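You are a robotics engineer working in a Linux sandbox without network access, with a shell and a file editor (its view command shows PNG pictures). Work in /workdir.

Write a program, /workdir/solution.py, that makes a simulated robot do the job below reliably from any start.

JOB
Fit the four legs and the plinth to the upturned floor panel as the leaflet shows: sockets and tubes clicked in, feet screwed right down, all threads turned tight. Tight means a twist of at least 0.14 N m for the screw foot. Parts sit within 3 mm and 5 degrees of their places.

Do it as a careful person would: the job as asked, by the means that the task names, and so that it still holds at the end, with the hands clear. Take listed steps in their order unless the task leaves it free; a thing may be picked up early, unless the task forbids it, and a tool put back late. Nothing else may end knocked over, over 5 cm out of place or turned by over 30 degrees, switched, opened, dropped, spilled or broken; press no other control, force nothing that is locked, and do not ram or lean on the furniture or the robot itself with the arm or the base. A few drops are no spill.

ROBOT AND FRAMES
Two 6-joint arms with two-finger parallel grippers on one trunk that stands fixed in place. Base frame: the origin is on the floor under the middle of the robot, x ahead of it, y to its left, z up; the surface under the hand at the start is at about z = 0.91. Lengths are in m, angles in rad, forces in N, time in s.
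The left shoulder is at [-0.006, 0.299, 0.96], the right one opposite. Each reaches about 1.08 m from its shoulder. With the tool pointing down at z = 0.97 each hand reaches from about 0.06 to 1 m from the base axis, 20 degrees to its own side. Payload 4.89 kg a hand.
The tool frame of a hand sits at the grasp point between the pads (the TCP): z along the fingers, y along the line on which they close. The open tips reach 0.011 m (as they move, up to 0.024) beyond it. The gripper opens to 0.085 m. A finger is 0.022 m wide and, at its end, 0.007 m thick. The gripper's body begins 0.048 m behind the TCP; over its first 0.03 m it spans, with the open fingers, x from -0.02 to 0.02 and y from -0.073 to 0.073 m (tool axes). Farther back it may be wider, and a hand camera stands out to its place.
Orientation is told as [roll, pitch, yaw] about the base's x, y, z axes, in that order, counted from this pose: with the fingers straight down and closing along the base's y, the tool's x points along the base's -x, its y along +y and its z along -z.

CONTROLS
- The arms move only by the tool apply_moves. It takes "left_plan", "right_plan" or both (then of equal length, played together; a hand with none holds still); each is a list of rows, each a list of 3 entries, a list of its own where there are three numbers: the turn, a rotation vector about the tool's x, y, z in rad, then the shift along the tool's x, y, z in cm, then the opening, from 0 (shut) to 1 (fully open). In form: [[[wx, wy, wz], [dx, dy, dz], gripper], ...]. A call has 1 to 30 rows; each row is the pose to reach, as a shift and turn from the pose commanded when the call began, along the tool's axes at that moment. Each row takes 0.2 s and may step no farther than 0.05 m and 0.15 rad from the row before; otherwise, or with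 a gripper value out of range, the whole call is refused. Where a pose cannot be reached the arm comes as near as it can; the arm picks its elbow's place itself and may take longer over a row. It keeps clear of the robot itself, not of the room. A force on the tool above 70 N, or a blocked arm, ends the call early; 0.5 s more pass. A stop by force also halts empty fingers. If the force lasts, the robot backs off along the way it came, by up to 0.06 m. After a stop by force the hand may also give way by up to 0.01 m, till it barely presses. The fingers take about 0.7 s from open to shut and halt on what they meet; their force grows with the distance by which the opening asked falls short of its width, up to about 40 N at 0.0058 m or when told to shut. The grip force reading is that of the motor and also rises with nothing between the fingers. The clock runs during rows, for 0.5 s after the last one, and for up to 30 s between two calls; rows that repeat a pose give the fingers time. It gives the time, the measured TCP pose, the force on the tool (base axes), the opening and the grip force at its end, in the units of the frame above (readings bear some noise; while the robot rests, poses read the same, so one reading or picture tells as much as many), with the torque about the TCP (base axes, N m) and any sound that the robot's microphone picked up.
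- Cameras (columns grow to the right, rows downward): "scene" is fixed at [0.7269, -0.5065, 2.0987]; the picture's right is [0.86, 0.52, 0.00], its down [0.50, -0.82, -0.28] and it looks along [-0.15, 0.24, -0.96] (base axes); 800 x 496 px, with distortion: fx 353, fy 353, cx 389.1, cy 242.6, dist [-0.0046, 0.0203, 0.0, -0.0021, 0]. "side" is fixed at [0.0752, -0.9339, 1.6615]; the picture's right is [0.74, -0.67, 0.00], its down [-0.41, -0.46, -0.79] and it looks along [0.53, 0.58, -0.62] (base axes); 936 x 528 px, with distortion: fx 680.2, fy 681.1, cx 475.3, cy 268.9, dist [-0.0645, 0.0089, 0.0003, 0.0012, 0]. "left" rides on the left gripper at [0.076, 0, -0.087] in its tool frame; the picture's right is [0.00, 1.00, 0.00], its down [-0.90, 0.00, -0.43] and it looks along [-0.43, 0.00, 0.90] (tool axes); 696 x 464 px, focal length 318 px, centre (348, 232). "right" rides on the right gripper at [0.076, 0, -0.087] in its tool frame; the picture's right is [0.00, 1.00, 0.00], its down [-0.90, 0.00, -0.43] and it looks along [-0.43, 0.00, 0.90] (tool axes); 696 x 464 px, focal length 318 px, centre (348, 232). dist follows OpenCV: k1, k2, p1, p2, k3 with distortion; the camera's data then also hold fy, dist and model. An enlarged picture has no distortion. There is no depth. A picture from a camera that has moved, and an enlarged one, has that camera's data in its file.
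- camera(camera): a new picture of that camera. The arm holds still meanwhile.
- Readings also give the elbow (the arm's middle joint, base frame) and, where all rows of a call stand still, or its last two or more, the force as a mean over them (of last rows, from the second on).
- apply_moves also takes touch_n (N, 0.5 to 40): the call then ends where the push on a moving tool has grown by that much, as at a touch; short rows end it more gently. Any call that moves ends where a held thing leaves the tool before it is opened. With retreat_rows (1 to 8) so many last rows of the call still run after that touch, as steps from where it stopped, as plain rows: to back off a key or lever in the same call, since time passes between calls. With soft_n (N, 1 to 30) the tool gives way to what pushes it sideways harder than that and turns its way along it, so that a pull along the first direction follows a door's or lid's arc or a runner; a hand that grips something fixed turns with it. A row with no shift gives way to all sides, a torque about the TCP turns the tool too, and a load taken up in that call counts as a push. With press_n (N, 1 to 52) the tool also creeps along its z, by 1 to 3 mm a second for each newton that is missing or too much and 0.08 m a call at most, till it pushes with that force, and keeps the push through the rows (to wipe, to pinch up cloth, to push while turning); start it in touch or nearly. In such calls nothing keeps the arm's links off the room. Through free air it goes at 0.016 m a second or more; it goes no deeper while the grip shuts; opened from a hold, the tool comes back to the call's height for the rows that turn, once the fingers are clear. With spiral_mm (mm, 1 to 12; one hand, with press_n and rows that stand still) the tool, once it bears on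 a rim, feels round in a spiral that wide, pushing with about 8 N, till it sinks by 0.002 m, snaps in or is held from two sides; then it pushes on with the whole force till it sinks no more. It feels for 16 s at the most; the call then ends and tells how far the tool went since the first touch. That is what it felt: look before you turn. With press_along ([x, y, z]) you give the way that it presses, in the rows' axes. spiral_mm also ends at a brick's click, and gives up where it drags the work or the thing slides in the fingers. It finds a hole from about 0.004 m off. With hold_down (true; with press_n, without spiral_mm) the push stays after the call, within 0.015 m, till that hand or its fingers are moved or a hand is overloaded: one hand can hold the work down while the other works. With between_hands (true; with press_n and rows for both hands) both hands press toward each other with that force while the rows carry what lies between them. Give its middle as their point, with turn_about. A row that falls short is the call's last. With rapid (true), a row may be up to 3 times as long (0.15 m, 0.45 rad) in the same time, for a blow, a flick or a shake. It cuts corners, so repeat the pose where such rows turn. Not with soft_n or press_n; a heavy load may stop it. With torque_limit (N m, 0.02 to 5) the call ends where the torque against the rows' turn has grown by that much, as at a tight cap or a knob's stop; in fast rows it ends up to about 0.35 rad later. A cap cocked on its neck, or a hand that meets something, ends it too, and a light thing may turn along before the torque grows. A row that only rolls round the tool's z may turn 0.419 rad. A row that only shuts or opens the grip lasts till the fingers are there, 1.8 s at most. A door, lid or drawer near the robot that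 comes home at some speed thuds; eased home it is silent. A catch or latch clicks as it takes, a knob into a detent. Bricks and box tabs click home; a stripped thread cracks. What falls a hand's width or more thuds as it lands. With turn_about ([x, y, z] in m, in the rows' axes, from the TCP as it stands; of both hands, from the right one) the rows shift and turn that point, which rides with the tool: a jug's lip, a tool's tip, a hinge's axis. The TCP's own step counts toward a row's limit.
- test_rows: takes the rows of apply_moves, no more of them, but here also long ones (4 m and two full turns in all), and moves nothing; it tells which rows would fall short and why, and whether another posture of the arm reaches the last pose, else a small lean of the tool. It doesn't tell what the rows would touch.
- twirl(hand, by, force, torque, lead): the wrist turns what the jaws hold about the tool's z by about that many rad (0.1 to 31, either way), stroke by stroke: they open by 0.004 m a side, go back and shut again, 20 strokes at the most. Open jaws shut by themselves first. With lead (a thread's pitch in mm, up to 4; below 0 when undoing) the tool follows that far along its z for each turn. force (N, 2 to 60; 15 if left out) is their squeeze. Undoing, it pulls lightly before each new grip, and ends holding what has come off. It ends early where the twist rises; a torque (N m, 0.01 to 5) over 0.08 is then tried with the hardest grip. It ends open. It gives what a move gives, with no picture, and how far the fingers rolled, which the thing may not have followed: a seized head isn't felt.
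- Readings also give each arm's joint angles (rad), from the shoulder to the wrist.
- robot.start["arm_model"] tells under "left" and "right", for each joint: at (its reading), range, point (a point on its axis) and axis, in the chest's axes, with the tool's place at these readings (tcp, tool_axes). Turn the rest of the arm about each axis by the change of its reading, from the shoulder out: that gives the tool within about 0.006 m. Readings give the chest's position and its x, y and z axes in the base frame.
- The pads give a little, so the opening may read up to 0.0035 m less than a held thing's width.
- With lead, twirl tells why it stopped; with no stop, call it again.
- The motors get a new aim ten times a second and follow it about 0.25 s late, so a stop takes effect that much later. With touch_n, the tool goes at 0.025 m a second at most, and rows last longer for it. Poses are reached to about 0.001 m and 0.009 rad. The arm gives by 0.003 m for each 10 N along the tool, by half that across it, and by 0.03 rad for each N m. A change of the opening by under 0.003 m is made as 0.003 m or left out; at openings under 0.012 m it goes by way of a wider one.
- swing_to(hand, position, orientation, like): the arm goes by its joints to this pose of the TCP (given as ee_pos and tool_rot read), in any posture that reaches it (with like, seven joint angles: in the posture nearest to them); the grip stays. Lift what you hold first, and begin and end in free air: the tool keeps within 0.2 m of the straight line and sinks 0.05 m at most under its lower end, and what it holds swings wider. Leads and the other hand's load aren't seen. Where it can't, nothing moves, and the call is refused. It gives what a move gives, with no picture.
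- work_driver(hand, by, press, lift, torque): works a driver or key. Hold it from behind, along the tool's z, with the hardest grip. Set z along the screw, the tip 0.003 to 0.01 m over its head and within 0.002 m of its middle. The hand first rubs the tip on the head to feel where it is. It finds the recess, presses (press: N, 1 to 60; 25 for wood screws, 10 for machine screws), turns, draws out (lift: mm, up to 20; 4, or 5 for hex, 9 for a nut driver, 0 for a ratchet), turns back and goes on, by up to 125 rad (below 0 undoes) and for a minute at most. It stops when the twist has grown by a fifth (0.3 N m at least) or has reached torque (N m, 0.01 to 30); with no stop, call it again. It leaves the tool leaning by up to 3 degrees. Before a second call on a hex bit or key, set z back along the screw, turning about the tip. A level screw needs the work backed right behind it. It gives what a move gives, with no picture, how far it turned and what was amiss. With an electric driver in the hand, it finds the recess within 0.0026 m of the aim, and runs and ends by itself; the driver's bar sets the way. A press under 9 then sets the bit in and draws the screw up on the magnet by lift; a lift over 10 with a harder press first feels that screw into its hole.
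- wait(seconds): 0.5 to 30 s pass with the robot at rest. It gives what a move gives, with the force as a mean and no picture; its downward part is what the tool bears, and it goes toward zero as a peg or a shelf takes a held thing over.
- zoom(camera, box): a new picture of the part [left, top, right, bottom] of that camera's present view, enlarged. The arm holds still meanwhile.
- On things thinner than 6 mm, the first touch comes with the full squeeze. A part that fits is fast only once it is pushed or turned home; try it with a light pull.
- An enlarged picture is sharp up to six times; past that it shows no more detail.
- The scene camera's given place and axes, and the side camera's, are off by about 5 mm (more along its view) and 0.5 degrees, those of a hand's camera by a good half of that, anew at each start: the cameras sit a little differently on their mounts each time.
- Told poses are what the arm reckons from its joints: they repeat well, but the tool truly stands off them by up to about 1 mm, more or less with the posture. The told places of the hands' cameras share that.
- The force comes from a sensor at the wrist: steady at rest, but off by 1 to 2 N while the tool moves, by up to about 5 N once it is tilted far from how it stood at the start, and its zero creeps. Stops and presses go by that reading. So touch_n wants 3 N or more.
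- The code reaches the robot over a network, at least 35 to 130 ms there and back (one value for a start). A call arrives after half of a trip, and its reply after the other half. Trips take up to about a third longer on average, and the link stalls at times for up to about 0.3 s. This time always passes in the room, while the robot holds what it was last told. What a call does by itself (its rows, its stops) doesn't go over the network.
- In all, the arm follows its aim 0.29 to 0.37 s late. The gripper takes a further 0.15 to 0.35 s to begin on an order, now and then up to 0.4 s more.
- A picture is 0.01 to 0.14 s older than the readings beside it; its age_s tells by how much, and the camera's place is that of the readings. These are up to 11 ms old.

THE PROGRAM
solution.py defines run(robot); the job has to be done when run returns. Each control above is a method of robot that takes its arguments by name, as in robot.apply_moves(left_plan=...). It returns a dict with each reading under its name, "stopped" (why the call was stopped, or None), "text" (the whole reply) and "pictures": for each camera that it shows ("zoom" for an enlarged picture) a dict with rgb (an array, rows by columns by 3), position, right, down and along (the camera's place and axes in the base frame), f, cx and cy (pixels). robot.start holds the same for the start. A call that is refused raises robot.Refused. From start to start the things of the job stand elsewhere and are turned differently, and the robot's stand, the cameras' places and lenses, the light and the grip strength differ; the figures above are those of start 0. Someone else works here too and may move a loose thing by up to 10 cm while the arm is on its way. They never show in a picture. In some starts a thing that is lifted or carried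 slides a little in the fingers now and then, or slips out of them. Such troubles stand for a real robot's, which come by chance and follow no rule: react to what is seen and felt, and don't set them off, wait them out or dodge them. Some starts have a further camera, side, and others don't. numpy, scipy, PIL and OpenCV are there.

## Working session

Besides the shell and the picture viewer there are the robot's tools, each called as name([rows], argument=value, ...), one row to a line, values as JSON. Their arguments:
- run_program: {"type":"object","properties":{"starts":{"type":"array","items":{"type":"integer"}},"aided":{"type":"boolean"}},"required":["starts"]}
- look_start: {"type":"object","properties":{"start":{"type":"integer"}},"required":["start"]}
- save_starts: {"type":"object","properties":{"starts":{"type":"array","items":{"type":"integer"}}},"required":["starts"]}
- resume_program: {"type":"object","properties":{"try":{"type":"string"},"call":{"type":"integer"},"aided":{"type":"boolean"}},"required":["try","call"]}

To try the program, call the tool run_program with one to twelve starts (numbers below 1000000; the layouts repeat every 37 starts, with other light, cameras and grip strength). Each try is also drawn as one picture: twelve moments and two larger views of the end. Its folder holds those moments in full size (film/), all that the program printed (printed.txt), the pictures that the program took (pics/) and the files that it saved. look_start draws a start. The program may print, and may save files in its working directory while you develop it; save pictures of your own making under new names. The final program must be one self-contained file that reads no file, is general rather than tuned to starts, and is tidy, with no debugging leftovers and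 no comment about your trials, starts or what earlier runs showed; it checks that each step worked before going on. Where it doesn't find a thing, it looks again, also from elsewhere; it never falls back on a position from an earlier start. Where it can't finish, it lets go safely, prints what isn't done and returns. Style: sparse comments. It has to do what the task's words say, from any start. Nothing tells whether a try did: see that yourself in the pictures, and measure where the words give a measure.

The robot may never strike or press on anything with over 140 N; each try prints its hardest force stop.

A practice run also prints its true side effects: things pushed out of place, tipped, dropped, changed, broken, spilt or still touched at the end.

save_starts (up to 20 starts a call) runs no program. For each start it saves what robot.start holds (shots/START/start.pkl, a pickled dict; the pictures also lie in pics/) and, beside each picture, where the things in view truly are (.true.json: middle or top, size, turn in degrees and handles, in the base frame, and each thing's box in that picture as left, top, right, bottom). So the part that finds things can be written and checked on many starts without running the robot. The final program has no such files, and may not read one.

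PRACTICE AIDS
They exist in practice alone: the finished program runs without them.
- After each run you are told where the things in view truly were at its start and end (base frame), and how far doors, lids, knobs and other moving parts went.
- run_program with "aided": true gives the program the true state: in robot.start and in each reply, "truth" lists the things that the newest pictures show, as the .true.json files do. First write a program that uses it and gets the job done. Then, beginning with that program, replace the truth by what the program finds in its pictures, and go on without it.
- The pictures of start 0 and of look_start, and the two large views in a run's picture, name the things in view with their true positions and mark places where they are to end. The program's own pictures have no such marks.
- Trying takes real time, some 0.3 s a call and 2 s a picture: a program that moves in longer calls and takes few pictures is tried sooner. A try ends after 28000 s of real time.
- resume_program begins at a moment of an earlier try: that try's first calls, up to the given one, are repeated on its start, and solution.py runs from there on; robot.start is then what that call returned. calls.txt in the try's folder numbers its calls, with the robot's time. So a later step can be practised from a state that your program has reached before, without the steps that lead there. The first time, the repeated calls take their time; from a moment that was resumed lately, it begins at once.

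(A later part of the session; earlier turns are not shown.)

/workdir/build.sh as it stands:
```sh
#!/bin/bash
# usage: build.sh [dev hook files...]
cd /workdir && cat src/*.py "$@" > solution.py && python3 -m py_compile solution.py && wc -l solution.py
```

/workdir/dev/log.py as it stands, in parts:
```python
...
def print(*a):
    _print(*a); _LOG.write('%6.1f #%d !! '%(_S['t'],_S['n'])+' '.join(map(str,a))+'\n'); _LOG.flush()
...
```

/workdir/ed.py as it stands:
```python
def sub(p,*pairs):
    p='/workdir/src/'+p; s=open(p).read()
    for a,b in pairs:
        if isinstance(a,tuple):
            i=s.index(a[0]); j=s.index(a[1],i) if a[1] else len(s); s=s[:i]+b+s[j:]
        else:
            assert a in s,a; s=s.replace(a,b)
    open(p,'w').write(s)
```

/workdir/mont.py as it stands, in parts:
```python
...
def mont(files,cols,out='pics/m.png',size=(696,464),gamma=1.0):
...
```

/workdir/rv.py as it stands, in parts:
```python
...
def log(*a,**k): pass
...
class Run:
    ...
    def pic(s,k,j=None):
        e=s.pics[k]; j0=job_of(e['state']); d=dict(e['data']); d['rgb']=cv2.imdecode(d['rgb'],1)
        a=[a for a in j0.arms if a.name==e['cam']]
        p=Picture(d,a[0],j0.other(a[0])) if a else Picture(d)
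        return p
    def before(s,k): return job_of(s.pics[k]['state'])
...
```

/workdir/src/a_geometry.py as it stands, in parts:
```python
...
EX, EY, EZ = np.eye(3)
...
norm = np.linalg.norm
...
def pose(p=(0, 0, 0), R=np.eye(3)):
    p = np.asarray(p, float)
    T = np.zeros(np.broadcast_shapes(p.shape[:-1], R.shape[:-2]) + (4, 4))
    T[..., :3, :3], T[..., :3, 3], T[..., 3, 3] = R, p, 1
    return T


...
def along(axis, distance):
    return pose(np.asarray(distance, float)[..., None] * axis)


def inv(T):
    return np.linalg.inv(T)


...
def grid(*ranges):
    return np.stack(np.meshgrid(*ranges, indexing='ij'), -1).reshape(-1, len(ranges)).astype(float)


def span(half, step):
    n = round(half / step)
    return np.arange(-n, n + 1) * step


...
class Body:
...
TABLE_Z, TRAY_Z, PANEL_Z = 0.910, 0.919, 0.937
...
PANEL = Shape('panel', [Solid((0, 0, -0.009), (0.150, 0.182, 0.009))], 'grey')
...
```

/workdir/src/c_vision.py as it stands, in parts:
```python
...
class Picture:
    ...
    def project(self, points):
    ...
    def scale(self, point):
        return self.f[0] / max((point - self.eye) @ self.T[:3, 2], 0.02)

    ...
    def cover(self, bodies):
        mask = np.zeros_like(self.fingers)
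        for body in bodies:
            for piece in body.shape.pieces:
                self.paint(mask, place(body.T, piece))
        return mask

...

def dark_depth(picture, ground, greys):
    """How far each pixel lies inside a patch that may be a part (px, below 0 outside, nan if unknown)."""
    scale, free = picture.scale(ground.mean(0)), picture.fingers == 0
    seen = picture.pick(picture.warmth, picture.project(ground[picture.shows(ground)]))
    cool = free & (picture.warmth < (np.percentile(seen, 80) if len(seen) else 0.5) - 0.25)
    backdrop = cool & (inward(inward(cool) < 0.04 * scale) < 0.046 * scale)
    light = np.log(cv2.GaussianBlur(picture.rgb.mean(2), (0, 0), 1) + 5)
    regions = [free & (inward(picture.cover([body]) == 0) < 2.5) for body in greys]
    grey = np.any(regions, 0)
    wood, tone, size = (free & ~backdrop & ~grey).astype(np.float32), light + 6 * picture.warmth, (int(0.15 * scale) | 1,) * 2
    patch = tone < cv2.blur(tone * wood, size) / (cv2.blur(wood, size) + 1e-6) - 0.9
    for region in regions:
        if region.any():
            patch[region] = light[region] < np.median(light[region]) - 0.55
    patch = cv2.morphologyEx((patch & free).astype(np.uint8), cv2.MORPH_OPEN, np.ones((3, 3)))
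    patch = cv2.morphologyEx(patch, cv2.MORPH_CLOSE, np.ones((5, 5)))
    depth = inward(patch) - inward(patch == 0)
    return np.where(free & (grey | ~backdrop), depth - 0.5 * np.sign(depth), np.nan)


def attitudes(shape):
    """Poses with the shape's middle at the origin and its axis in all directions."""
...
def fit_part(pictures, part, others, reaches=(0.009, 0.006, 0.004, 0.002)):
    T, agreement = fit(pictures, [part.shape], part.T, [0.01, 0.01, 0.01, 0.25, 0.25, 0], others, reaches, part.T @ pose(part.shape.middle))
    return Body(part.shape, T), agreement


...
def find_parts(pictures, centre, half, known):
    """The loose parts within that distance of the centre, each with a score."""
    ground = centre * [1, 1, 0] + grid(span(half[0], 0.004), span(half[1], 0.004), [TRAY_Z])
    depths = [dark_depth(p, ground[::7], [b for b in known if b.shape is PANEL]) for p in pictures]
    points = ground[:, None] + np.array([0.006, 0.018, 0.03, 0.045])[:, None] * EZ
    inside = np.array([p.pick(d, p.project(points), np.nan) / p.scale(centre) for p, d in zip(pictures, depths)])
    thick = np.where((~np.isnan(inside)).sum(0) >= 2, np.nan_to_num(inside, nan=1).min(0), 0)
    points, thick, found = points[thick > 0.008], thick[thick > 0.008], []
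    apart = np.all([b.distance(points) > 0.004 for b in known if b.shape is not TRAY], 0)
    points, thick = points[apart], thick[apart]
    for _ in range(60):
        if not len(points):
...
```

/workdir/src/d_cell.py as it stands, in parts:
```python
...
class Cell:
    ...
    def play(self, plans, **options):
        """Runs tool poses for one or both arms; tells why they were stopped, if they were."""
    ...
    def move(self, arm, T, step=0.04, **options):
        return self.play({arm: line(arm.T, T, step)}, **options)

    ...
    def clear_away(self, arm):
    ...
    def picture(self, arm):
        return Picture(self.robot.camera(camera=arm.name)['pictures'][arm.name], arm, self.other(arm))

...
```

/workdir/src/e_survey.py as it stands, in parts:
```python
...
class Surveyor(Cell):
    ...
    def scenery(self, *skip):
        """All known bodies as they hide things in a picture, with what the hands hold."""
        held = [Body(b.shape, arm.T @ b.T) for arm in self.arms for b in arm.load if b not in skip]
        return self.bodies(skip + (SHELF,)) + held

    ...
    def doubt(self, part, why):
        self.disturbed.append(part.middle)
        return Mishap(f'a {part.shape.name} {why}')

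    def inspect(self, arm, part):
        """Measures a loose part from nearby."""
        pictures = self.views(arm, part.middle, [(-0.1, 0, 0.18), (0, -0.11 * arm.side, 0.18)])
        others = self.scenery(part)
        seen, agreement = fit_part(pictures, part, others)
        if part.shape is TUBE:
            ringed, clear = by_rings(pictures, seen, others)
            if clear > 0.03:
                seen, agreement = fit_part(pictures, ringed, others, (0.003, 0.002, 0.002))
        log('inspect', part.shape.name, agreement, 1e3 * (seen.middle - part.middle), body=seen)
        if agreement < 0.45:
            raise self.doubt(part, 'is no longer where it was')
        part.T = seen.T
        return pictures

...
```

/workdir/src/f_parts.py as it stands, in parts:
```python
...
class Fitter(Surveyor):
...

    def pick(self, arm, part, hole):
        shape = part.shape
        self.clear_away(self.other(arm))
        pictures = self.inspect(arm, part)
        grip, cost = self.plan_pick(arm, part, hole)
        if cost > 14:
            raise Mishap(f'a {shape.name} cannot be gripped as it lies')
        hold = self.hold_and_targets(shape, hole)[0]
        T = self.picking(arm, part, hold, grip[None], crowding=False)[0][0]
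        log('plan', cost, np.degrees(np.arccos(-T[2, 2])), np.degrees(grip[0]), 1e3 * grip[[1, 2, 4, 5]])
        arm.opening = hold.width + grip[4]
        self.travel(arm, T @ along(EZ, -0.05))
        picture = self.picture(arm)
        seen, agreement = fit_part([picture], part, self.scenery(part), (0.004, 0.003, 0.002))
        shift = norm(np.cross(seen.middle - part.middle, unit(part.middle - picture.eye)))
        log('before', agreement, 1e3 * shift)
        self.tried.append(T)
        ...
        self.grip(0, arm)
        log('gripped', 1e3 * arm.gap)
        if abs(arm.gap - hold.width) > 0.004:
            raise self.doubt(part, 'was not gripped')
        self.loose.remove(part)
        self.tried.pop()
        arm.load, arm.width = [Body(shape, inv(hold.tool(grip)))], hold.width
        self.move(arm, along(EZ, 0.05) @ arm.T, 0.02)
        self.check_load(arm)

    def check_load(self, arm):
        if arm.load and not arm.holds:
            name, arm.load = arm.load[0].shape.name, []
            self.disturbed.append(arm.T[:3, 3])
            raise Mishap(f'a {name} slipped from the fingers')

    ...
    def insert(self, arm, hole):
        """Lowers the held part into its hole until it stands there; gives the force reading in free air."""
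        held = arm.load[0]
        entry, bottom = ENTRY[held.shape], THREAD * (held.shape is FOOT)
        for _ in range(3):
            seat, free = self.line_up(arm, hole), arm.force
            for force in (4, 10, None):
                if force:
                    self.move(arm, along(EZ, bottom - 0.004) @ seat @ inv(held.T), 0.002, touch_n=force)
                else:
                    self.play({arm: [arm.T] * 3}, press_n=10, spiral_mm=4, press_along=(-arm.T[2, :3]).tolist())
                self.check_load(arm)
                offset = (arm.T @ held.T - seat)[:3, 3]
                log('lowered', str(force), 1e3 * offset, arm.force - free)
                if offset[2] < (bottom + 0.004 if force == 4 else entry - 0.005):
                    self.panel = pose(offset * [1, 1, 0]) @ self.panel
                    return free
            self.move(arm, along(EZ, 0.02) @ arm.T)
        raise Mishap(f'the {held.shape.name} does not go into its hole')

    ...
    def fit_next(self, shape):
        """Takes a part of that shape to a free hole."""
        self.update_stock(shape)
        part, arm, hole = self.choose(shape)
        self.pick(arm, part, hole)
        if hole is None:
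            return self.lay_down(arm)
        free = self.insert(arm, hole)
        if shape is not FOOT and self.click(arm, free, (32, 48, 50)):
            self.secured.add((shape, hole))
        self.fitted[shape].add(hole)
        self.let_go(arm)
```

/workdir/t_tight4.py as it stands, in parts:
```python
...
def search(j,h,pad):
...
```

View /workdir/pics/m.png

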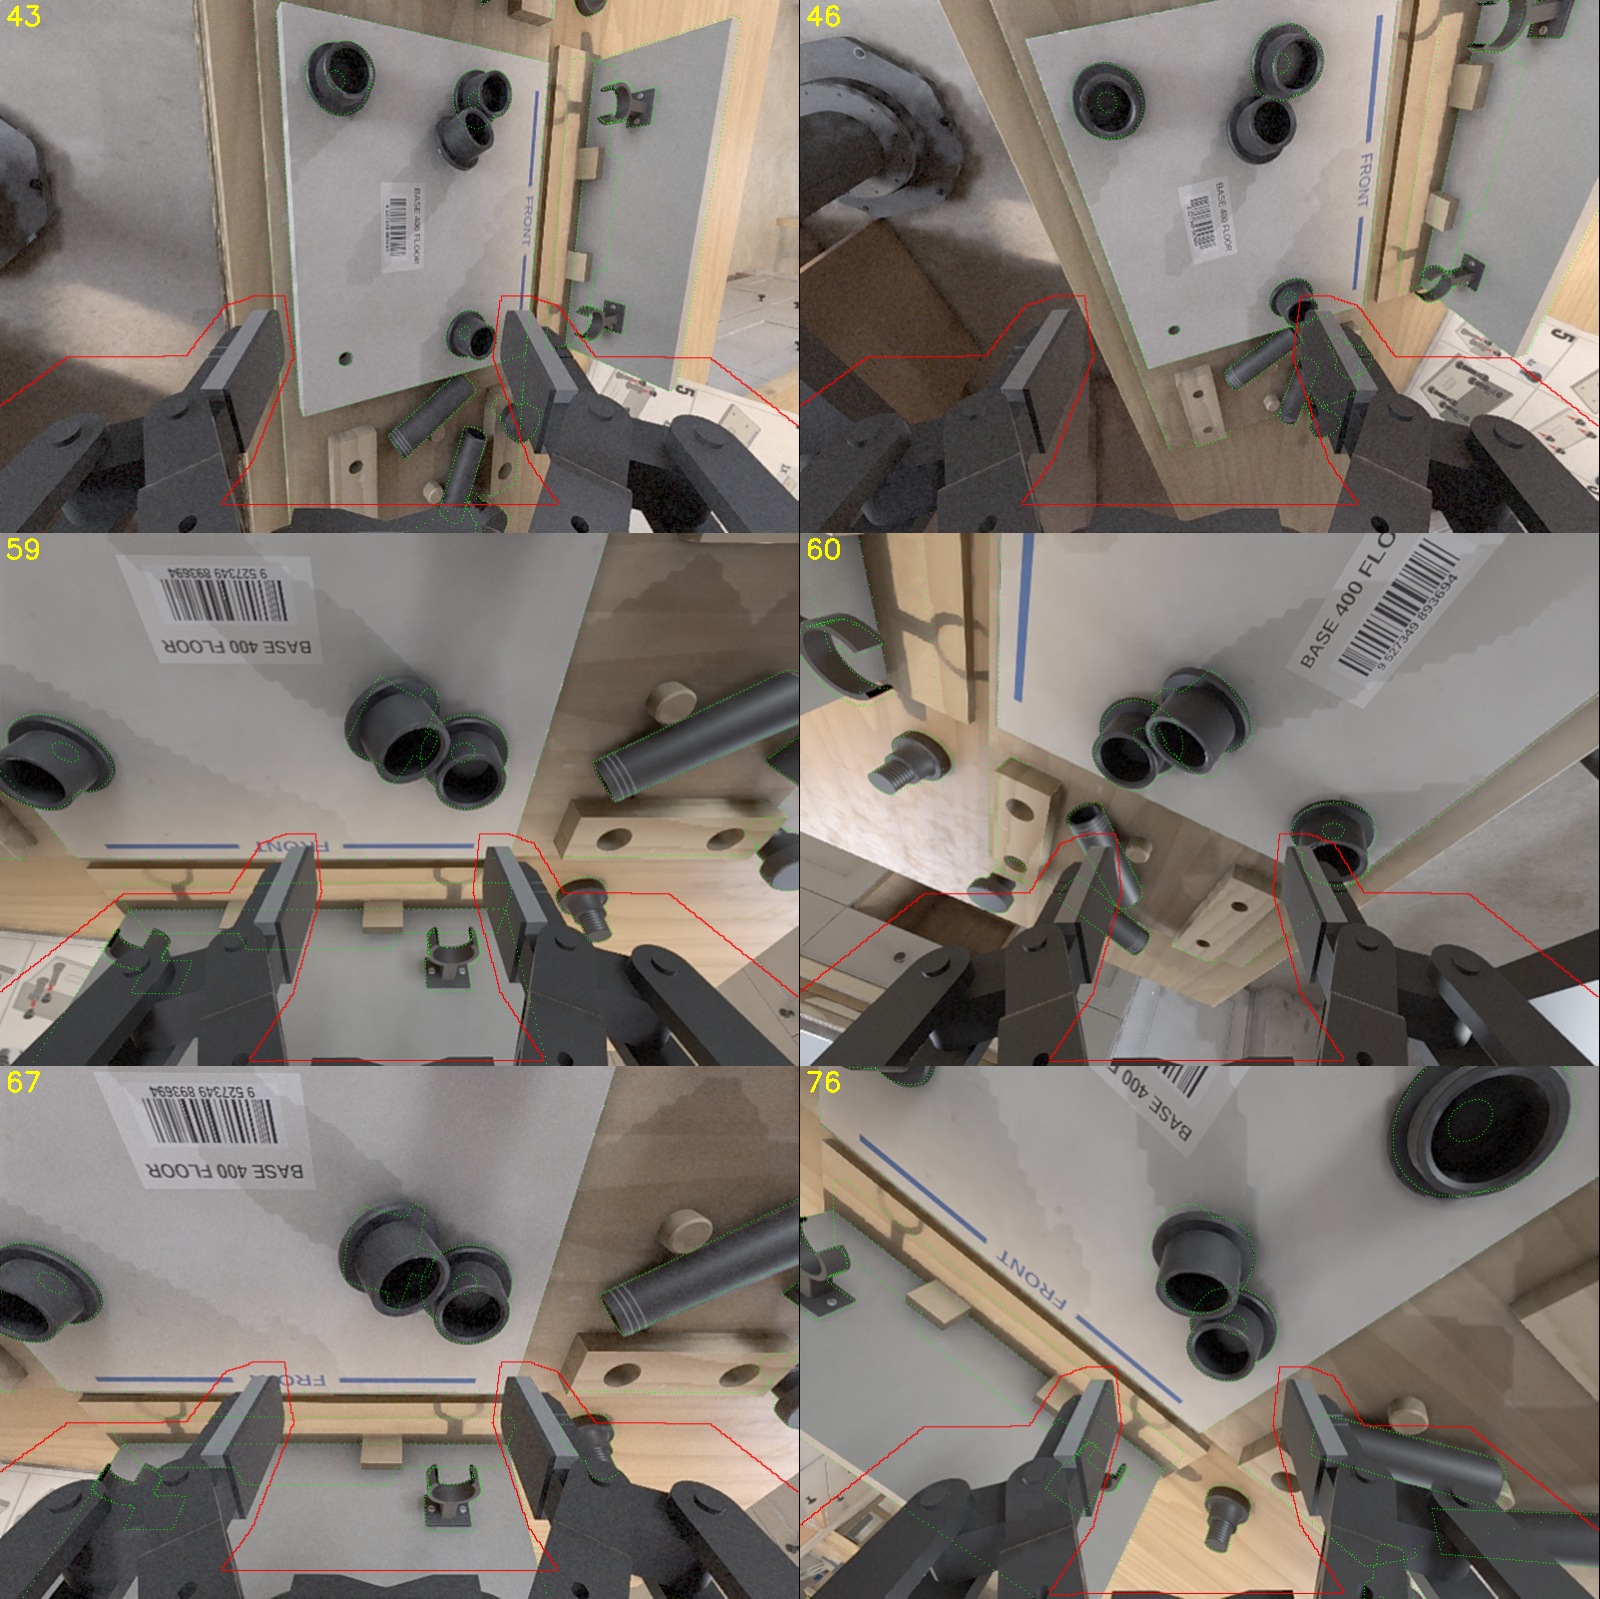

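```bash
cd /workdir && cat > t_ins.py <<'E'
from rv import *
import re,time
for name in sys.argv[1:]:
    r=Run(name)
    for l in open(r.dir+'/log.txt'):
        w=l.split()
        if len(w)>5 and w[3]=='inspect' and w[4]!='tube' and float(w[5])<.72:
            k=int(w[2][1:]); j=r.before(k); ps=[r.pic(k-1),r.pic(k)]
            ray=lambda p,b:norm(p.project(b.middle)-p.centre-[0,64])
            part=min([b for b in j.loose if b.shape.name==w[4]],key=lambda b:sum(ray(p,b) for p in ps))
            others=j.scenery(part); t=time.time()
            seen,a=fit_part(ps,part,others)
            fits=sorted([fit_part(ps,Body(part.shape,pose(part.middle)@T),others) for T in attitudes(part.shape)],key=lambda f:-f[1])
            tr=min([t for t in r.pics[k]['truth'] if w[4] in t['name']],key=lambda t:norm(t['centre']-part.middle))
            f=lambda b,a:'%.2f t%3d e%.1f'%(a,np.degrees(np.arccos(b.T[2,2].clip(-1,1))),1e3*norm(b.middle-tr['centre']))
            other=[x for x in fits if x[0].T[:3,2]@fits[0][0].T[:3,2]<.9][0]
            print(name,k,w[4],'true',tr['tilt'],'|',f(seen,a),'|',f(*fits[0]),'|',f(*other),'%.1fs'%(time.time()-t),flush=True)
E
(python3 t_ins.py 030_start85 030_start84 030_start77 030_start80 030_start82 & python3 t_ins.py 030_start99 030_start102 030_start66 023_start38 023_start43 023_start46 023_start47 023_start49 023_start62 > /tmp/o2; wait; cat /tmp/o2)
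```

```text
030_start85 39 socket true 0 | 0.70 t163 e3.9 | 0.84 t  1 e1.7 | 0.71 t163 e4.5 1.6s
030_start85 60 socket true 25 | 0.45 t 91 e2.9 | 0.87 t 23 e1.4 | 0.63 t161 e0.7 1.6s
030_start85 68 socket true 25 | 0.57 t116 e2.1 | 0.83 t 24 e1.1 | 0.71 t139 e6.1 1.6s
030_start85 77 socket true 26 | 0.48 t 55 e1.8 | 0.86 t 24 e1.8 | 0.61 t156 e1.6 1.6s
030_start85 98 socket true 0 | 0.19 t 55 e108.7 | 0.30 t109 e108.4 | 0.26 t 39 e106.0 1.6s
030_start85 118 socket true 26 | 0.48 t123 e5.6 | 0.87 t 24 e1.8 | 0.64 t142 e3.6 1.6s
030_start85 215 foot true 0 | 0.28 t138 e115.8 | 0.44 t158 e118.2 | 0.40 t 73 e123.5 1.1s
030_start84 38 socket true 0 | 0.50 t130 e3.2 | 0.81 t  1 e1.3 | 0.70 t130 e0.7 1.7s
030_start84 40 socket true 0 | 0.57 t141 e3.9 | 0.82 t  3 e0.9 | 0.68 t146 e1.4 1.6s
030_start84 42 socket true 0 | 0.57 t142 e4.4 | 0.82 t  1 e1.3 | 0.71 t130 e0.5 1.5s
030_start82 33 socket true 46 | 0.71 t 44 e2.0 | 0.71 t 45 e0.3 | 0.65 t145 e5.8 1.6s
023_start46 38 socket true 0 | 0.70 t156 e9.3 | 0.81 t  1 e1.1 | 0.72 t154 e9.2 1.6s
023_start47 119 foot true 84 | 0.41 t 10 e11.2 | 0.78 t 76 e1.5 | 0.47 t 27 e14.4 1.2s
023_start62 89 foot true 0 | 0.67 t 20 e6.4 | 0.81 t  2 e0.9 | 0.65 t 24 e8.2 1.2s
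```

```bash
cd /workdir && cat t_v.py | head -20; python3 t_v.py 030_start85:38,39 030_start84:37,38
```

```text
from rv import *
import sys
ims=[]
for a in sys.argv[1:]:
    run,ks=a.split(':'); r=Run(run)
    for k in map(int,ks.split(',')):
        im=(255*(r.pic(k).rgb/255)**.7).astype(np.uint8)[...,::-1].copy(); cv2.putText(im,run[-7:]+' %d'%k,(5,25),0,.8,(0,255,255),2); ims.append(im)
mont(ims,2 if len(ims)<5 else 3,size=(696,464) if len(ims)<5 else (540,360))
```

View /workdir/pics/m.png

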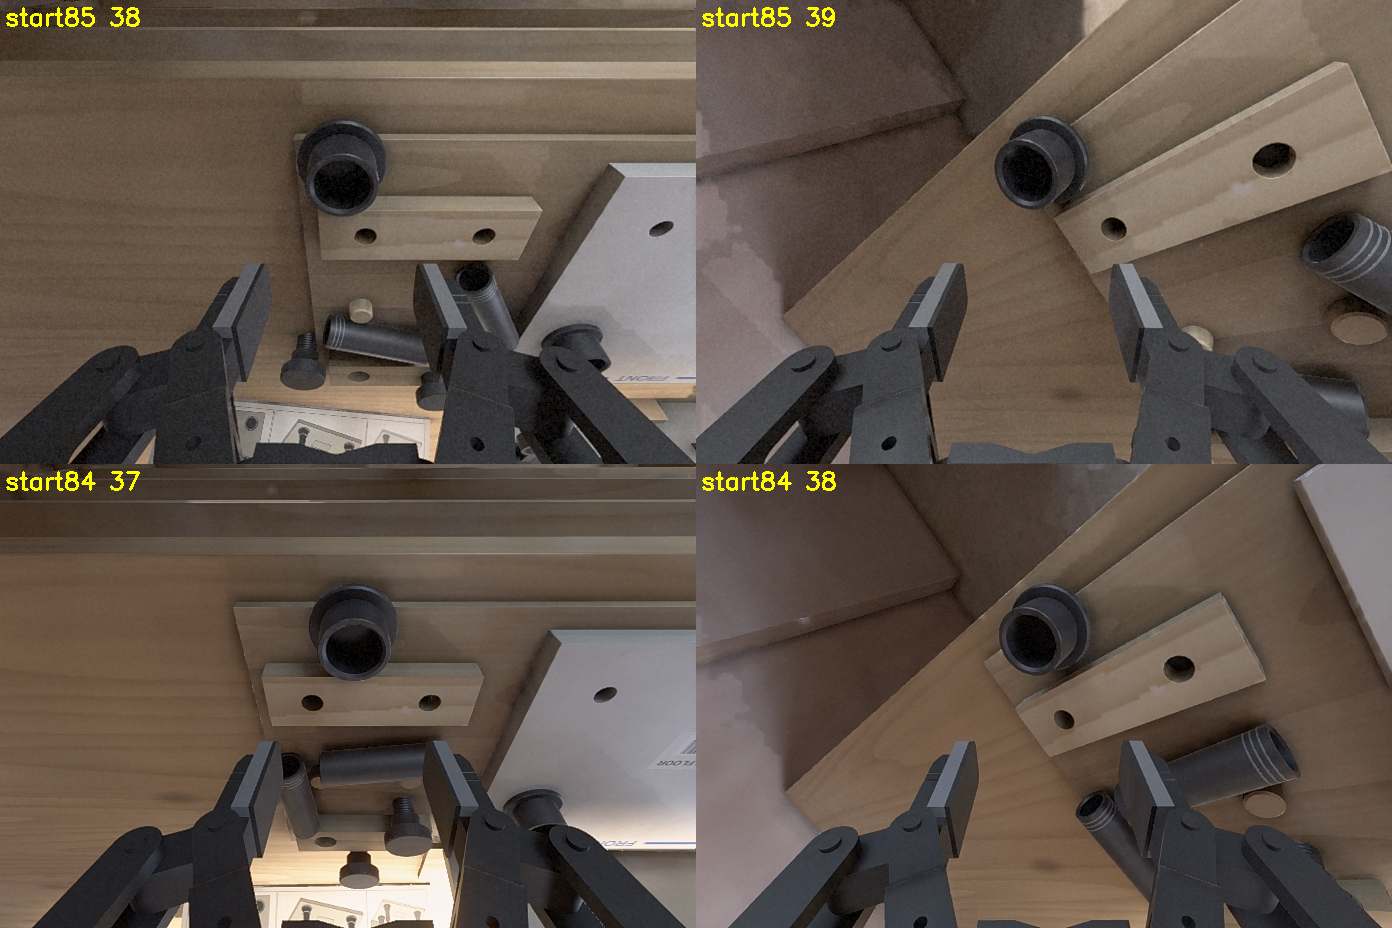

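```bash
cd /workdir && python3 - <<'E'
from ed import sub
sub('e_survey.py',
("""                seen, agreement = fit_part(pictures, ringed, others, (0.003, 0.002, 0.002))
        log('inspect'""","""                seen, agreement = fit_part(pictures, ringed, others, (0.003, 0.002, 0.002))
        else:
            fits = [fit_part(pictures, Body(part.shape, pose(seen.middle) @ T), others) for T in attitudes(part.shape)]
            seen, agreement = max([(seen, agreement)] + fits, key=lambda f: f[1])
        log('inspect'"""),
("if agreement < 0.45:\n            raise self.doubt(part, 'is no longer","if agreement < 0.5:\n            raise self.doubt(part, 'is no longer"))
sub('f_parts.py',
("""    def pick(self, arm, part, hole):
        shape = part.shape
        self.clear_away(self.other(arm))
        pictures = self.inspect(arm, part)
""","""    def pick(self, arm, part, hole, pictures):
        shape = part.shape
"""),
("""        self.pick(arm, part, hole)
""","""        self.clear_away(self.other(arm))
        supposed = part.T[:3, 2]
        pictures = self.inspect(arm, part)
        if supposed @ part.T[:3, 2] < 0.85:
            return
        self.pick(arm, part, hole, pictures)
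"""))
E
grep -h -B5 "lowered None" runs/02[0-3]*/log.txt runs/030*/log.txt | grep "in hand\|target\|lowered" | cut -c1-150
```

```text
 127.6 #62 p27 in hand 0.67 [-2.01, -2.28, 1.21] [0.0, 7.2, 0.0] ERR [0.0, -2.1, -2.0] tilt 7.0/2
 127.6 #62 p27 target 0.64 [-0.84, 0.43, 0.01] PERR [0.9, -1.2]
 130.9 #64 p27 lowered 4 [-0.0, -0.9, 7.7] [0.2, -0.9, 0.3]
 132.3 #65 p27 lowered 10 [-0.1, -1.1, 7.5] [0.7, -0.8, 0.3]
 136.1 #66 p27 lowered None [0.26, -1.15, -1.15] [0.3, -0.8, 1.1]
 215.3 #107 p41 in hand 0.73 [-0.19, 0.09, 1.17] [0.01, 0.36, 0.01] ERR [-1.6, -0.6, -2.1] tilt 0.4/2
 215.3 #107 p41 target 0.71 [1.18, 0.03, -0.4] PERR [-1.1, 0.6]
 218.8 #109 p41 lowered 4 [0.4, -0.7, 8.4] [-0.6, -0.8, 1.1]
 220.4 #110 p41 lowered 10 [0.3, -0.8, 8.3] [-0.3, -0.4, 0.8]
 223.8 #111 p41 lowered None [-0.28, -1.36, -0.83] [0.0, -0.6, 1.2]
 215.9 #109 p37 in hand 0.73 [-0.73, -0.01, -0.09] [0.08, -1.54, -0.0] ERR [0.1, -0.5, -1.2] tilt 1.5/2
 215.9 #109 p37 target 0.76 [0.74, -0.43, -0.42] PERR [-0.6, -0.0]
 219.3 #111 p37 lowered 4 [-0.3, 0.3, 9.6] [0.3, -0.3, 0.9]
 220.7 #112 p37 lowered 10 [-0.2, 0.3, 9.6] [0.5, -0.2, 1.1]
 224.5 #113 p37 lowered None [1.59, -0.0, 0.32] [-0.2, 0.2, 3.1]
 808.7 #400 p103 in hand 0.78 [-1.85, -0.43, 1.16] [0.11, 1.85, -0.01] ERR [0.3, -0.1, -2.2] tilt 1.6/1
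 808.7 #400 p103 target 0.58 [-0.51, -1.89, -0.88] PERR [-0.0, -0.3]
 812.1 #402 p103 lowered 4 [0.4, 0.8, 17.0] [0.3, 0.5, 0.8]
 813.5 #403 p103 lowered 10 [0.5, 1.0, 16.8] [0.1, 1.3, 0.8]
 817.7 #404 p103 lowered None [0.6, 2.1, 7.6] [0.3, 0.1, 1.6]
 136.2 #62 p27 in hand 0.73 [0.68, -1.41, 2.32] [0.0, -3.0, 0.0] ERR [1.7, -0.9, -2.1] tilt 3.1/2
 136.2 #62 p27 target 0.73 [-0.12, 0.22, -0.51] PERR [-1.1, 0.9]
 139.6 #64 p27 lowered 4 [0.1, -0.4, 8.6] [0.2, 0.2, 0.5]
 141.3 #65 p27 lowered 10 [0.2, -0.3, 8.4] [0.6, 0.2, 0.6]
 148.8 #66 p27 lowered None [3.8, -1.9, -0.6] [0.3, 0.3, 2.2]
 285.1 #133 p42 in hand 0.78 [-0.22, 0.11, 0.71] [-0.15, -0.72, -0.06] ERR [-0.8, -0.4, -1.7] tilt 0.8/2
 285.1 #133 p42 target 0.75 [0.2, -0.12, -0.76] PERR [-1.3, 1.0]
 288.6 #135 p42 lowered 4 [0.5, -0.5, 8.6] [-0.6, -0.8, 1.1]
 290.0 #136 p42 lowered 10 [0.4, -0.5, 8.5] [-0.4, -0.8, 1.8]
 293.0 #137 p42 lowered None [-0.25, -0.79, 0.06] [-0.2, -0.7, 1.8]
 895.4 #412 p101 in hand 0.8 [1.31, -0.82, -0.15] [-0.12, -0.76, -0.01] ERR [-0.7, -0.6, -1.4] tilt 1.0/1
 895.4 #412 p101 target 0.57 [-0.08, 2.26, -0.2] PERR [-1.2, -0.2]
 898.6 #414 p101 lowered 4 [-0.1, -0.9, 18.2] [0.6, -1.0, 0.6]
 900.3 #415 p101 lowered 10 [0.5, -1.1, 17.7] [1.2, -2.2, 1.1]
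 905.6 #416 p101 lowered None [0.5, -2.5, 8.1] [0.7, -0.8, 1.3]
1069.2 #507 p112 in hand 0.81 [0.95, 0.37, -0.77] [-0.03, 0.85, 0.05] ERR [-0.4, -0.0, -0.7] tilt 0.8/1
1069.2 #507 p112 target 0.56 [1.5, 0.64, -1.2] PERR [-0.7, -0.7]
1072.6 #509 p112 lowered 4 [0.1, -0.3, 18.2] [-1.0, 0.2, -0.2]
1074.1 #510 p112 lowered 10 [-0.1, -0.4, 17.4] [-2.0, -2.0, -1.5]
1077.1 #511 p112 lowered None [-0.3, -0.4, 9.2] [-0.1, 0.4, 0.5]
 833.3 #382 p94 in hand 0.72 [1.45, -1.2, -1.38] [-0.01, -2.83, -0.0] ERR [-0.8, -1.0, 0.9] tilt 2.7/3
 833.3 #382 p94 target 0.59 [-0.12, 2.58, 0.05] PERR [-1.4, -2.1]
 836.6 #384 p94 lowered 4 [0.4, -1.0, 18.7] [0.1, -0.1, -0.4]
 838.0 #385 p94 lowered 10 [-0.1, -0.9, 18.8] [-0.2, -0.1, -0.1]
 856.4 #386 p94 lowered None [0.4, -4.5, 9.4] [1.0, -2.3, 7.3]
 678.6 #316 p88 in hand 0.8 [1.11, 0.4, -1.32] [-0.05, 0.62, 0.0] ERR [-0.5, -0.2, 0.2] tilt 0.7/0
 678.6 #316 p88 target 0.56 [-0.29, 2.98, 0.55] PERR [-1.2, -0.5]
 681.9 #318 p88 lowered 4 [0.2, -1.0, 17.8] [0.1, 0.6, 0.1]
 683.4 #319 p88 lowered 10 [0.5, -0.6, 18.0] [0.3, -1.4, -0.1]
 686.4 #320 p88 lowered None [0.5, -1.9, 8.1] [0.5, 0.2, 0.3]
1293.6 #572 p133 in hand 0.63 [1.68, 0.12, -1.44] [0.0, -3.2, -0.0] ERR [0.9, -0.1, 0.2] tilt 3.4/0
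1293.6 #572 p133 target 0.62 [2.06, -1.35, -0.49] PERR [-1.4, 1.5]
1297.0 #574 p133 lowered 4 [1.1, 0.1, 18.1] [1.4, -0.1, 0.3]
1298.6 #575 p133 lowered 10 [1.0, -0.0, 18.2] [1.0, -0.2, 0.6]
1301.5 #576 p133 lowered None [1.0, 0.2, 9.5] [-0.7, 0.3, 0.4]
1006.3 #432 p121 in hand 0.5 [-0.72, -0.38, -0.0] [0.0, -0.32, 0.0] ERR [0.1, -0.1, -1.1] tilt 0.3/1
1006.3 #432 p121 target 0.56 [1.5, -0.66, -0.69] PERR [-2.5, -0.4]
1009.7 #434 p121 lowered 4 [0.6, 0.2, 17.7] [1.1, 0.3, -0.2]
1011.5 #435 p121 lowered 10 [0.7, 0.1, 17.7] [1.2, 0.3, 0.0]
1014.2 #436 p121 lowered None [1.5, -0.2, 8.8] [0.4, 1.3, 0.4]
 610.2 #286 p82 in hand 0.65 [-0.45, -0.27, 2.44] [0.0, -0.34, -0.0] ERR [0.8, -0.4, 1.2] tilt 0.4/1
 610.2 #286 p82 target 0.62 [1.37, -2.89, 0.12] PERR [-1.8, 0.9]
 613.2 #288 p82 lowered 4 [0.2, 0.5, 19.2] [0.1, 0.5, 0.2]
 614.8 #289 p82 lowered 10 [0.4, 0.7, 18.6] [-0.2, 0.6, -0.8]
 632.8 #290 p82 lowered None [-0.3, 2.8, 9.9] [-3.8, 1.7, 8.7]
1079.1 #531 p139 in hand 0.72 [-0.57, -0.17, 0.94] [-0.0, -2.58, 0.02] ERR [2.1, 0.1, 0.7] tilt 2.7/1
1079.1 #531 p139 target 0.57 [1.49, -1.27, -0.29] PERR [1.0, 1.2]
1082.3 #533 p139 lowered 4 [1.0, -0.3, 17.7] [3.0, -1.1, -1.0]
1083.8 #534 p139 lowered 10 [0.9, -0.4, 18.2] [1.7, -0.8, -0.5]
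1086.4 #535 p139 lowered None [0.6, -0.6, 9.9] [1.9, 0.6, 0.6]
 122.4 #60 p26 in hand 0.66 [-0.91, 0.26, -2.69] [-0.01, 1.12, 0.0] ERR [0.9, 1.0, 1.5] tilt 1.1/3
 122.4 #60 p26 target 0.56 [-0.11, 0.28, -0.05] PERR [0.4, -1.6]
 125.6 #62 p26 lowered 4 [0.4, -0.3, 12.1] [-0.6, -0.2, 0.9]
 127.0 #63 p26 lowered 10 [0.4, -0.3, 12.1] [-0.7, -0.5, 1.7]
 134.2 #64 p26 lowered None [1.36, 2.2, 2.58] [-0.9, 0.2, 2.0]
 134.5 #64 p26 in hand 0.69 [-0.64, -0.27, -2.37] [0.02, 2.1, 0.0] ERR [-0.3, -0.9, 0.8] tilt 2.0/2
 134.5 #64 p26 target 0.6 [-0.01, 0.3, -0.07] PERR [1.1, 1.7]
 137.9 #66 p26 lowered 4 [-0.1, 0.4, 12.0] [0.1, -0.3, 1.3]
 139.4 #67 p26 lowered 10 [-0.1, 0.4, 12.0] [-0.4, 0.0, 1.7]
 143.7 #68 p26 lowered None [-0.75, -2.24, 2.17] [-0.3, -0.2, 2.3]
 394.9 #188 p62 in hand 0.74 [0.9, -0.09, -0.93] [-0.03, 0.41, -0.0] ERR [0.0, 0.7, 1.2] tilt 0.5/1
 394.9 #188 p62 target 0.49 [1.24, 0.08, 0.51] PERR [-1.1, -0.1]
 398.3 #190 p62 lowered 4 [0.4, 0.4, 9.6] [-0.2, 0.0, 1.5]
 399.6 #191 p62 lowered 10 [0.4, 0.4, 9.5] [-0.2, 0.1, 1.7]
 417.6 #192 p62 lowered None [-4.9, 0.6, 1.0] [-0.3, 1.4, 9.5]
1352.7 #632 p157 in hand 0.76 [8.4, 0.8, -7.1] [-0.03, 0.74, 0.07] ERR [-1.0, 1.7, -0.6] tilt 0.7/1
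1352.7 #632 p157 target 0.61 [1.28, -1.46, -1.09] PERR [-1.0, 2.5]
1356.0 #634 p157 lowered 4 [-0.5, 0.5, 18.0] [-0.7, 0.9, 0.0]
1357.5 #635 p157 lowered 10 [-0.8, 0.2, 16.5] [-1.6, 2.2, -1.8]
1374.5 #636 p157 lowered None [4.2, 7.3, 8.6] [-5.7, 7.6, 10.0]
 264.1 #127 p40 in hand 0.73 [0.87, -0.12, 0.06] [-0.01, -0.18, -0.0] ERR [-0.9, -0.4, -0.1] tilt 0.5/2
 264.1 #127 p40 target 0.63 [0.6, -0.1, -0.07] PERR [-0.5, 0.2]
 267.3 #129 p40 lowered 4 [-0.4, -0.1, 8.9] [-0.4, 0.0, 0.3]
 268.7 #130 p40 lowered 10 [-0.2, 0.0, 9.0] [-1.7, -0.5, 2.2]
 272.9 #131 p40 lowered None [0.49, -1.09, 0.55] [-0.6, -0.2, 1.5]
 866.1 #404 p105 in hand 0.69 [1.0, -1.15, 0.15] [-0.07, 0.99, -0.0] ERR [-0.7, -1.4, -0.1] tilt 0.8/1
 866.1 #404 p105 target 0.55 [-0.31, 2.87, -0.06] PERR [-0.3, -1.5]
 869.3 #406 p105 lowered 4 [0.1, -0.3, 18.7] [0.6, -0.8, 0.0]
 870.8 #407 p105 lowered 10 [0.4, -1.5, 17.5] [0.2, -1.8, -0.5]
 888.9 #408 p105 lowered None [-0.6, -5.5, 8.5] [10.2, 1.9, 7.2]
 188.0 #87 p32 in hand 0.76 [-0.59, 1.5, -1.96] [-0.01, 1.55, -0.0] ERR [0.2, 1.6, 1.2] tilt 1.5/1
 188.0 #87 p32 target 0.62 [-1.91, 0.6, 0.64] PERR [3.1, -0.3]
 191.4 #89 p32 lowered 4 [-0.2, 0.6, 9.2] [-0.3, 0.9, 1.0]
 193.1 #90 p32 lowered 10 [-0.2, 0.6, 9.1] [-0.1, 1.1, 1.1]
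 196.3 #91 p32 lowered None [-0.42, 1.17, 0.64] [-1.0, 0.6, 1.9]
1589.4 #720 p198 in hand 0.79 [1.37, 1.12, 0.57] [-0.03, 0.83, -0.01] ERR [-1.2, 0.6, 0.4] tilt 1.1/2
1589.4 #720 p198 target 0.69 [1.04, 2.46, 0.15] PERR [-2.1, 0.0]
1592.4 #722 p198 lowered 4 [-0.2, -0.6, 18.9] [-0.4, -1.2, 0.1]
1593.8 #723 p198 lowered 10 [0.6, -1.1, 18.2] [-0.8, -2.4, 1.4]
1597.3 #724 p198 lowered None [-0.3, -2.4, 8.6] [0.3, 0.1, 0.3]
1048.7 #500 p119 in hand 0.67 [-0.91, -0.51, 0.18] [-0.1, 3.6, 0.0] ERR [0.9, -0.5, -0.8] tilt 3.4/3
1048.7 #500 p119 target 0.59 [0.11, 2.27, -0.33] PERR [-0.2, 0.2]
1052.0 #502 p119 lowered 4 [-0.0, -1.0, 17.7] [0.4, -0.9, 0.5]
1053.7 #503 p119 lowered 10 [0.3, -1.6, 16.7] [0.0, -2.2, -0.2]
1072.3 #504 p119 lowered None [1.3, -5.5, 8.1] [1.7, -4.4, 7.1]
```

```bash
cd /workdir && python3 - <<'E'
from ed import sub
sub('f_parts.py',
(("            for force in (4, 10, None):","                self.check_load(arm)\n                offset"),
"""            for force, way in ((4, None), (10, None), (10, {}), (10, {'spiral_mm': 4})):
                if way is None:
                    self.move(arm, along(EZ, bottom - 0.004) @ seat @ inv(held.T), 0.002, touch_n=force)
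                else:
                    self.play({arm: [arm.T] * 5}, press_n=force, press_along=(-arm.T[2, :3]).tolist(), **way)
"""),
("log('lowered', str(force),","log('lowered', str(force) + ('' if way is None else 'press' + 'spiral' * len(way)),"))
E
./build.sh dev/log.py; cat > t_lo.py <<'E'
from rv import *
import re,time
# re-run list_parts on logged look_overs, compare with truth
for name in sys.argv[1:]:
    r=Run(name)
    for l in open(r.dir+'/log.txt'):
        w=l.split()
        if len(w)>5 and w[3]=='listed' and int(w[2][1:])>24:
            k=int(w[2][1:]); c=np.array(eval(re.search(r'\[.*?\]',l).group(0))); j=r.before(k)
            ps=[r.pic(i) for i in range(k-3,k+1)]; t=time.time()
            if abs(c[1]-j.panel[1,3])>.3 and name.endswith('85'): continue
            half=(.2,.2); j.loose = [b for b in j.loose if (np.abs(b.middle - c)[:2] > half).any()]
            found=find_parts(ps,c,half,j.scenery()); tr=r.pics[k]['truth']; out=[]
            for sc,b in found:
                e=min([norm(t['centre']-b.middle) for t in tr if b.shape.name in t['name']]+[1])
                if sc>.5: out.append('%s%.2f/t%d/e%d'%(b.shape.name[0],sc,np.degrees(np.arccos(b.T[2,2].clip(-1,1))),1e3*e))
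            print(name,k,*out,'%.0fs'%(time.time()-t),flush=True)
E
grep -c listed runs/02[0-3]*/log.txt runs/030*/log.txt | grep -v ":2$\|:0$"; python3 t_lo.py 030_start85
```

```text
2130 solution.py
runs/020_start0/log.txt:6
runs/020_start28/log.txt:3
runs/020_start8/log.txt:3
runs/021_start0/log.txt:3
runs/021_start11/log.txt:3
runs/021_start23/log.txt:10
runs/022_start38/log.txt:3
runs/022_start48/log.txt:6
runs/022_start60/log.txt:5
runs/022_start64/log.txt:3
runs/022_start65/log.txt:5
runs/022_start69/log.txt:3
runs/023_start43/log.txt:5
runs/023_start46/log.txt:10
runs/023_start47/log.txt:3
runs/023_start49/log.txt:3
runs/030_start66/log.txt:4
runs/030_start84/log.txt:3
runs/030_start85/log.txt:19
030_start85 46 s1.13/t44/e6 2s
030_start85 58 s0.98/t122/e7 2s
030_start85 66 t1.16/t88/e1 s0.97/t55/e3 3s
030_start85 75 s1.22/t126/e11 t1.16/t90/e2 4s
030_start85 84 t1.20/t88/e1 s0.94/t97/e5 3s
030_start85 96 s0.94/t98/e4 2s
030_start85 104 f1.05/t105/e297 s0.55/t81/e189 1s
030_start85 116 f0.99/t59/e298 3s
030_start85 125 s1.81/t0/e1 t1.60/t90/e2 5s
030_start85 213 f0.99/t124/e98 f0.63/t117/e125 7s
030_start85 221 f1.51/t71/e1 s0.97/t106/e35 3s
```

```bash
cd /workdir && python3 t_lo.py 021_start23 023_start46 022_start48 022_start65 > /tmp/a0 & cd /workdir; python3 t_lo.py 020_start0 022_start60 023_start43 030_start66 > /tmp/b0; wait; python3 - <<'E'
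from ed import sub
sub('c_vision.py',
("def dark_depth(picture, ground, greys):","def dark_depth(picture, ground, known):"),
("    scale, free = picture.scale(ground.mean(0)), picture.fingers == 0\n","    scale = picture.scale(ground.mean(0))\n    free = (picture.fingers | picture.cover(b for b in known if b.shape.tone == 'dark')) == 0\n"),
("< 2.5) for body in greys]","< 2.5) for body in known if body.shape is PANEL]"),
("dark_depth(p, ground[::7], [b for b in known if b.shape is PANEL])","dark_depth(p, ground[::7], known)"))
E
./build.sh dev/log.py; python3 t_lo.py 030_start85 021_start23 023_start46 022_start48 022_start65 > /tmp/a1 & python3 t_lo.py 020_start0 022_start60 023_start43 030_start66 > /tmp/b1; wait; head -11 /tmp/a1; paste -d'\n' <(cat /tmp/a0 /tmp/b0) <(tail -n +12 /tmp/a1; cat /tmp/b1) | cut -c1-170
```

```text
2131 solution.py
030_start85 46 f0.63/t63/e296 1s
030_start85 58 s0.92/t52/e2 1s
030_start85 66 t0.75/t90/e1 s1.19/t130/e2 2s
030_start85 75 t1.16/t90/e2 s1.00/t38/e2 3s
030_start85 84 t1.20/t88/e1 s0.94/t39/e2 3s
030_start85 96 f0.93/t79/e296 1s
030_start85 104 s0.83/t108/e15 1s
030_start85 116 f0.74/t40/e301 1s
030_start85 125 s1.81/t0/e1 t1.58/t90/e2 4s
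030_start85 213 2s
030_start85 221 f1.59/t71/e1 2s
021_start23 119 f1.85/t179/e0 1s
021_start23 119 f1.85/t179/e0 1s
021_start23 125 f1.84/t179/e0 1s
021_start23 125 f1.84/t179/e0 1s
021_start23 131 f1.86/t179/e0 1s
021_start23 131 f1.86/t179/e0 1s
021_start23 137 f1.85/t179/e0 1s
021_start23 137 f1.85/t179/e0 1s
021_start23 143 f1.84/t179/e0 1s
021_start23 143 f1.84/t179/e0 1s
021_start23 149 f1.86/t179/e0 1s
021_start23 149 f1.86/t179/e0 1s
021_start23 155 f1.86/t179/e0 1s
021_start23 155 f1.86/t179/e0 1s
021_start23 161 f1.85/t179/e0 1s
021_start23 161 f1.85/t179/e0 1s
023_start46 45 s0.73/t143/e29 3s
023_start46 45 1s
023_start46 49 t1.49/t92/e3 f1.45/t5/e1 f1.49/t1/e1 t1.37/t89/e0 t0.59/t90/e252 9s
023_start46 49 f1.53/t5/e1 t1.49/t92/e3 f1.49/t1/e1 t1.41/t89/e0 t0.59/t90/e252 8s
023_start46 53 f1.65/t3/e3 t1.66/t77/e3 t1.55/t0/e2 f1.40/t13/e7 5s
023_start46 53 f1.65/t3/e3 t1.66/t77/e3 t1.55/t0/e2 f1.40/t13/e7 4s
023_start46 57 s1.32/t25/e1 3s
023_start46 57 s1.33/t25/e1 1s
023_start46 81 t1.52/t91/e2 f1.58/t5/e2 t0.85/t90/e1 s0.57/t41/e134 5s
023_start46 81 t1.52/t91/e2 f1.59/t5/e2 t0.70/t94/e6 5s
023_start46 144 f1.05/t75/e3 t0.65/t88/e473 f0.65/t166/e190 6s
023_start46 144 t0.65/t88/e473 f0.65/t166/e190 6s
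023_start46 148 1s
023_start46 148 2s
023_start46 152 f0.95/t82/e5 f0.82/t54/e40 9s
023_start46 152 f0.88/t66/e5 f0.69/t80/e53 f0.58/t68/e170 4s
022_start48 46 t1.61/t90/e1 f0.69/t46/e327 4s
022_start48 46 t1.61/t90/e1 f0.70/t46/e327 3s
022_start48 54 s1.68/t25/e1 4s
022_start48 54 s1.68/t25/e1 1s
022_start48 128 f1.54/t71/e1 s0.62/t95/e40 3s
022_start48 128 f1.53/t71/e1 2s
022_start48 148 s0.59/t102/e46 3s
022_start48 148 f1.54/t71/e1 3s
022_start65 50 t1.78/t88/e2 f1.72/t1/e1 t1.59/t89/e2 5s
022_start65 50 t1.79/t88/e2 f1.72/t1/e1 t1.60/t90/e3 4s
022_start65 59 t1.75/t88/e2 t1.75/t87/e2 f1.56/t80/e2 f1.53/t71/e1 7s
022_start65 59 t1.75/t88/e2 t1.75/t87/e2 f1.56/t80/e2 f1.53/t71/e1 6s
022_start65 166 f1.59/t69/e1 s0.77/t83/e54 s0.60/t63/e31 4s
022_start65 166 f1.58/t69/e1 2s
020_start0 56 f1.51/t1/e2 t1.57/t87/e2 t1.57/t90/e1 f1.14/t1/e2 8s
020_start0 56 f1.51/t1/e2 t1.57/t87/e2 t1.57/t90/e1 f1.14/t1/e2 8s
020_start0 70 f1.54/t2/e1 t1.56/t87/e2 t1.54/t90/e1 f1.21/t1/e2 8s
020_start0 70 f1.54/t2/e1 t1.56/t87/e2 t1.54/t90/e1 f1.21/t1/e2 7s
020_start0 79 t1.60/t90/e1 f1.52/t1/e1 t1.53/t86/e2 f1.15/t0/e1 8s
020_start0 79 t1.60/t90/e1 f1.52/t1/e1 t1.53/t86/e2 f1.15/t0/e1 7s
020_start0 88 f1.55/t3/e2 t1.60/t90/e1 t1.58/t87/e1 f1.18/t1/e2 8s
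020_start0 88 f1.55/t3/e2 t1.60/t90/e1 t1.58/t87/e1 f1.18/t1/e2 7s
022_start60 60 t1.61/t89/e1 t1.45/t90/e1 f1.29/t68/e2 f1.02/t171/e3 6s
022_start60 60 t1.61/t89/e1 t1.45/t90/e1 f1.29/t68/e2 f1.02/t171/e3 5s
022_start60 69 t1.57/t89/e0 t1.40/t89/e1 f1.28/t65/e2 f0.92/t178/e3 6s
022_start60 69 t1.57/t89/e0 t1.40/t89/e1 f1.28/t65/e2 f0.92/t178/e3 5s
022_start60 83 t1.70/t90/e0 f1.34/t66/e2 2s
022_start60 83 t1.70/t90/e0 f1.34/t66/e2 2s
023_start43 61 f1.78/t3/e1 f1.59/t70/e1 t1.00/t104/e1 2s
023_start43 61 f1.78/t3/e1 f1.59/t70/e1 t0.99/t104/e1 2s
023_start43 113 0s
023_start43 113 0s
023_start43 113 f1.83/t2/e0 f1.38/t2/e0 2s
023_start43 113 f1.83/t2/e0 f1.38/t2/e0 2s
030_start66 61 f1.76/t71/e1 f1.58/t0/e1 3s
030_start66 61 f1.76/t71/e1 f1.58/t0/e1 3s
030_start66 65 f1.73/t7/e2 f1.69/t2/e1 t1.59/t90/e2 3s
030_start66 65 f1.73/t7/e2 f1.69/t2/e1 t1.59/t90/e2 3s
```

```bash
cd /workdir && cat > t_x.py <<'E'
from rv import *
ims=[]
for name,ks in (('030_start85',(43,44,45,46)),('023_start46',(141,143))):
  r=Run(name); j=r.before(ks[-1]); j.loose=[]
  c=j.panel[:3,3]; ground = c * [1, 1, 0] + grid(span(.2, 0.004), span(.2, 0.004), [TRAY_Z])
  for k in ks:
    p=r.pic(k); d=dark_depth(p,ground[::7],j.scenery())
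    im=(255*(p.rgb/255)**.7).astype(np.uint8)[...,::-1].copy()
    im[np.isnan(d)]//=2; m=(np.nan_to_num(d,nan=-1)>0).astype(np.uint8); im[(m>0)&(cv2.erode(m,np.ones((3,3)))==0)]=(0,255,255)
    ims.append(im)
mont(ims,3,size=(640,427))
E
python3 t_x.py
```

```text
(no output)
```

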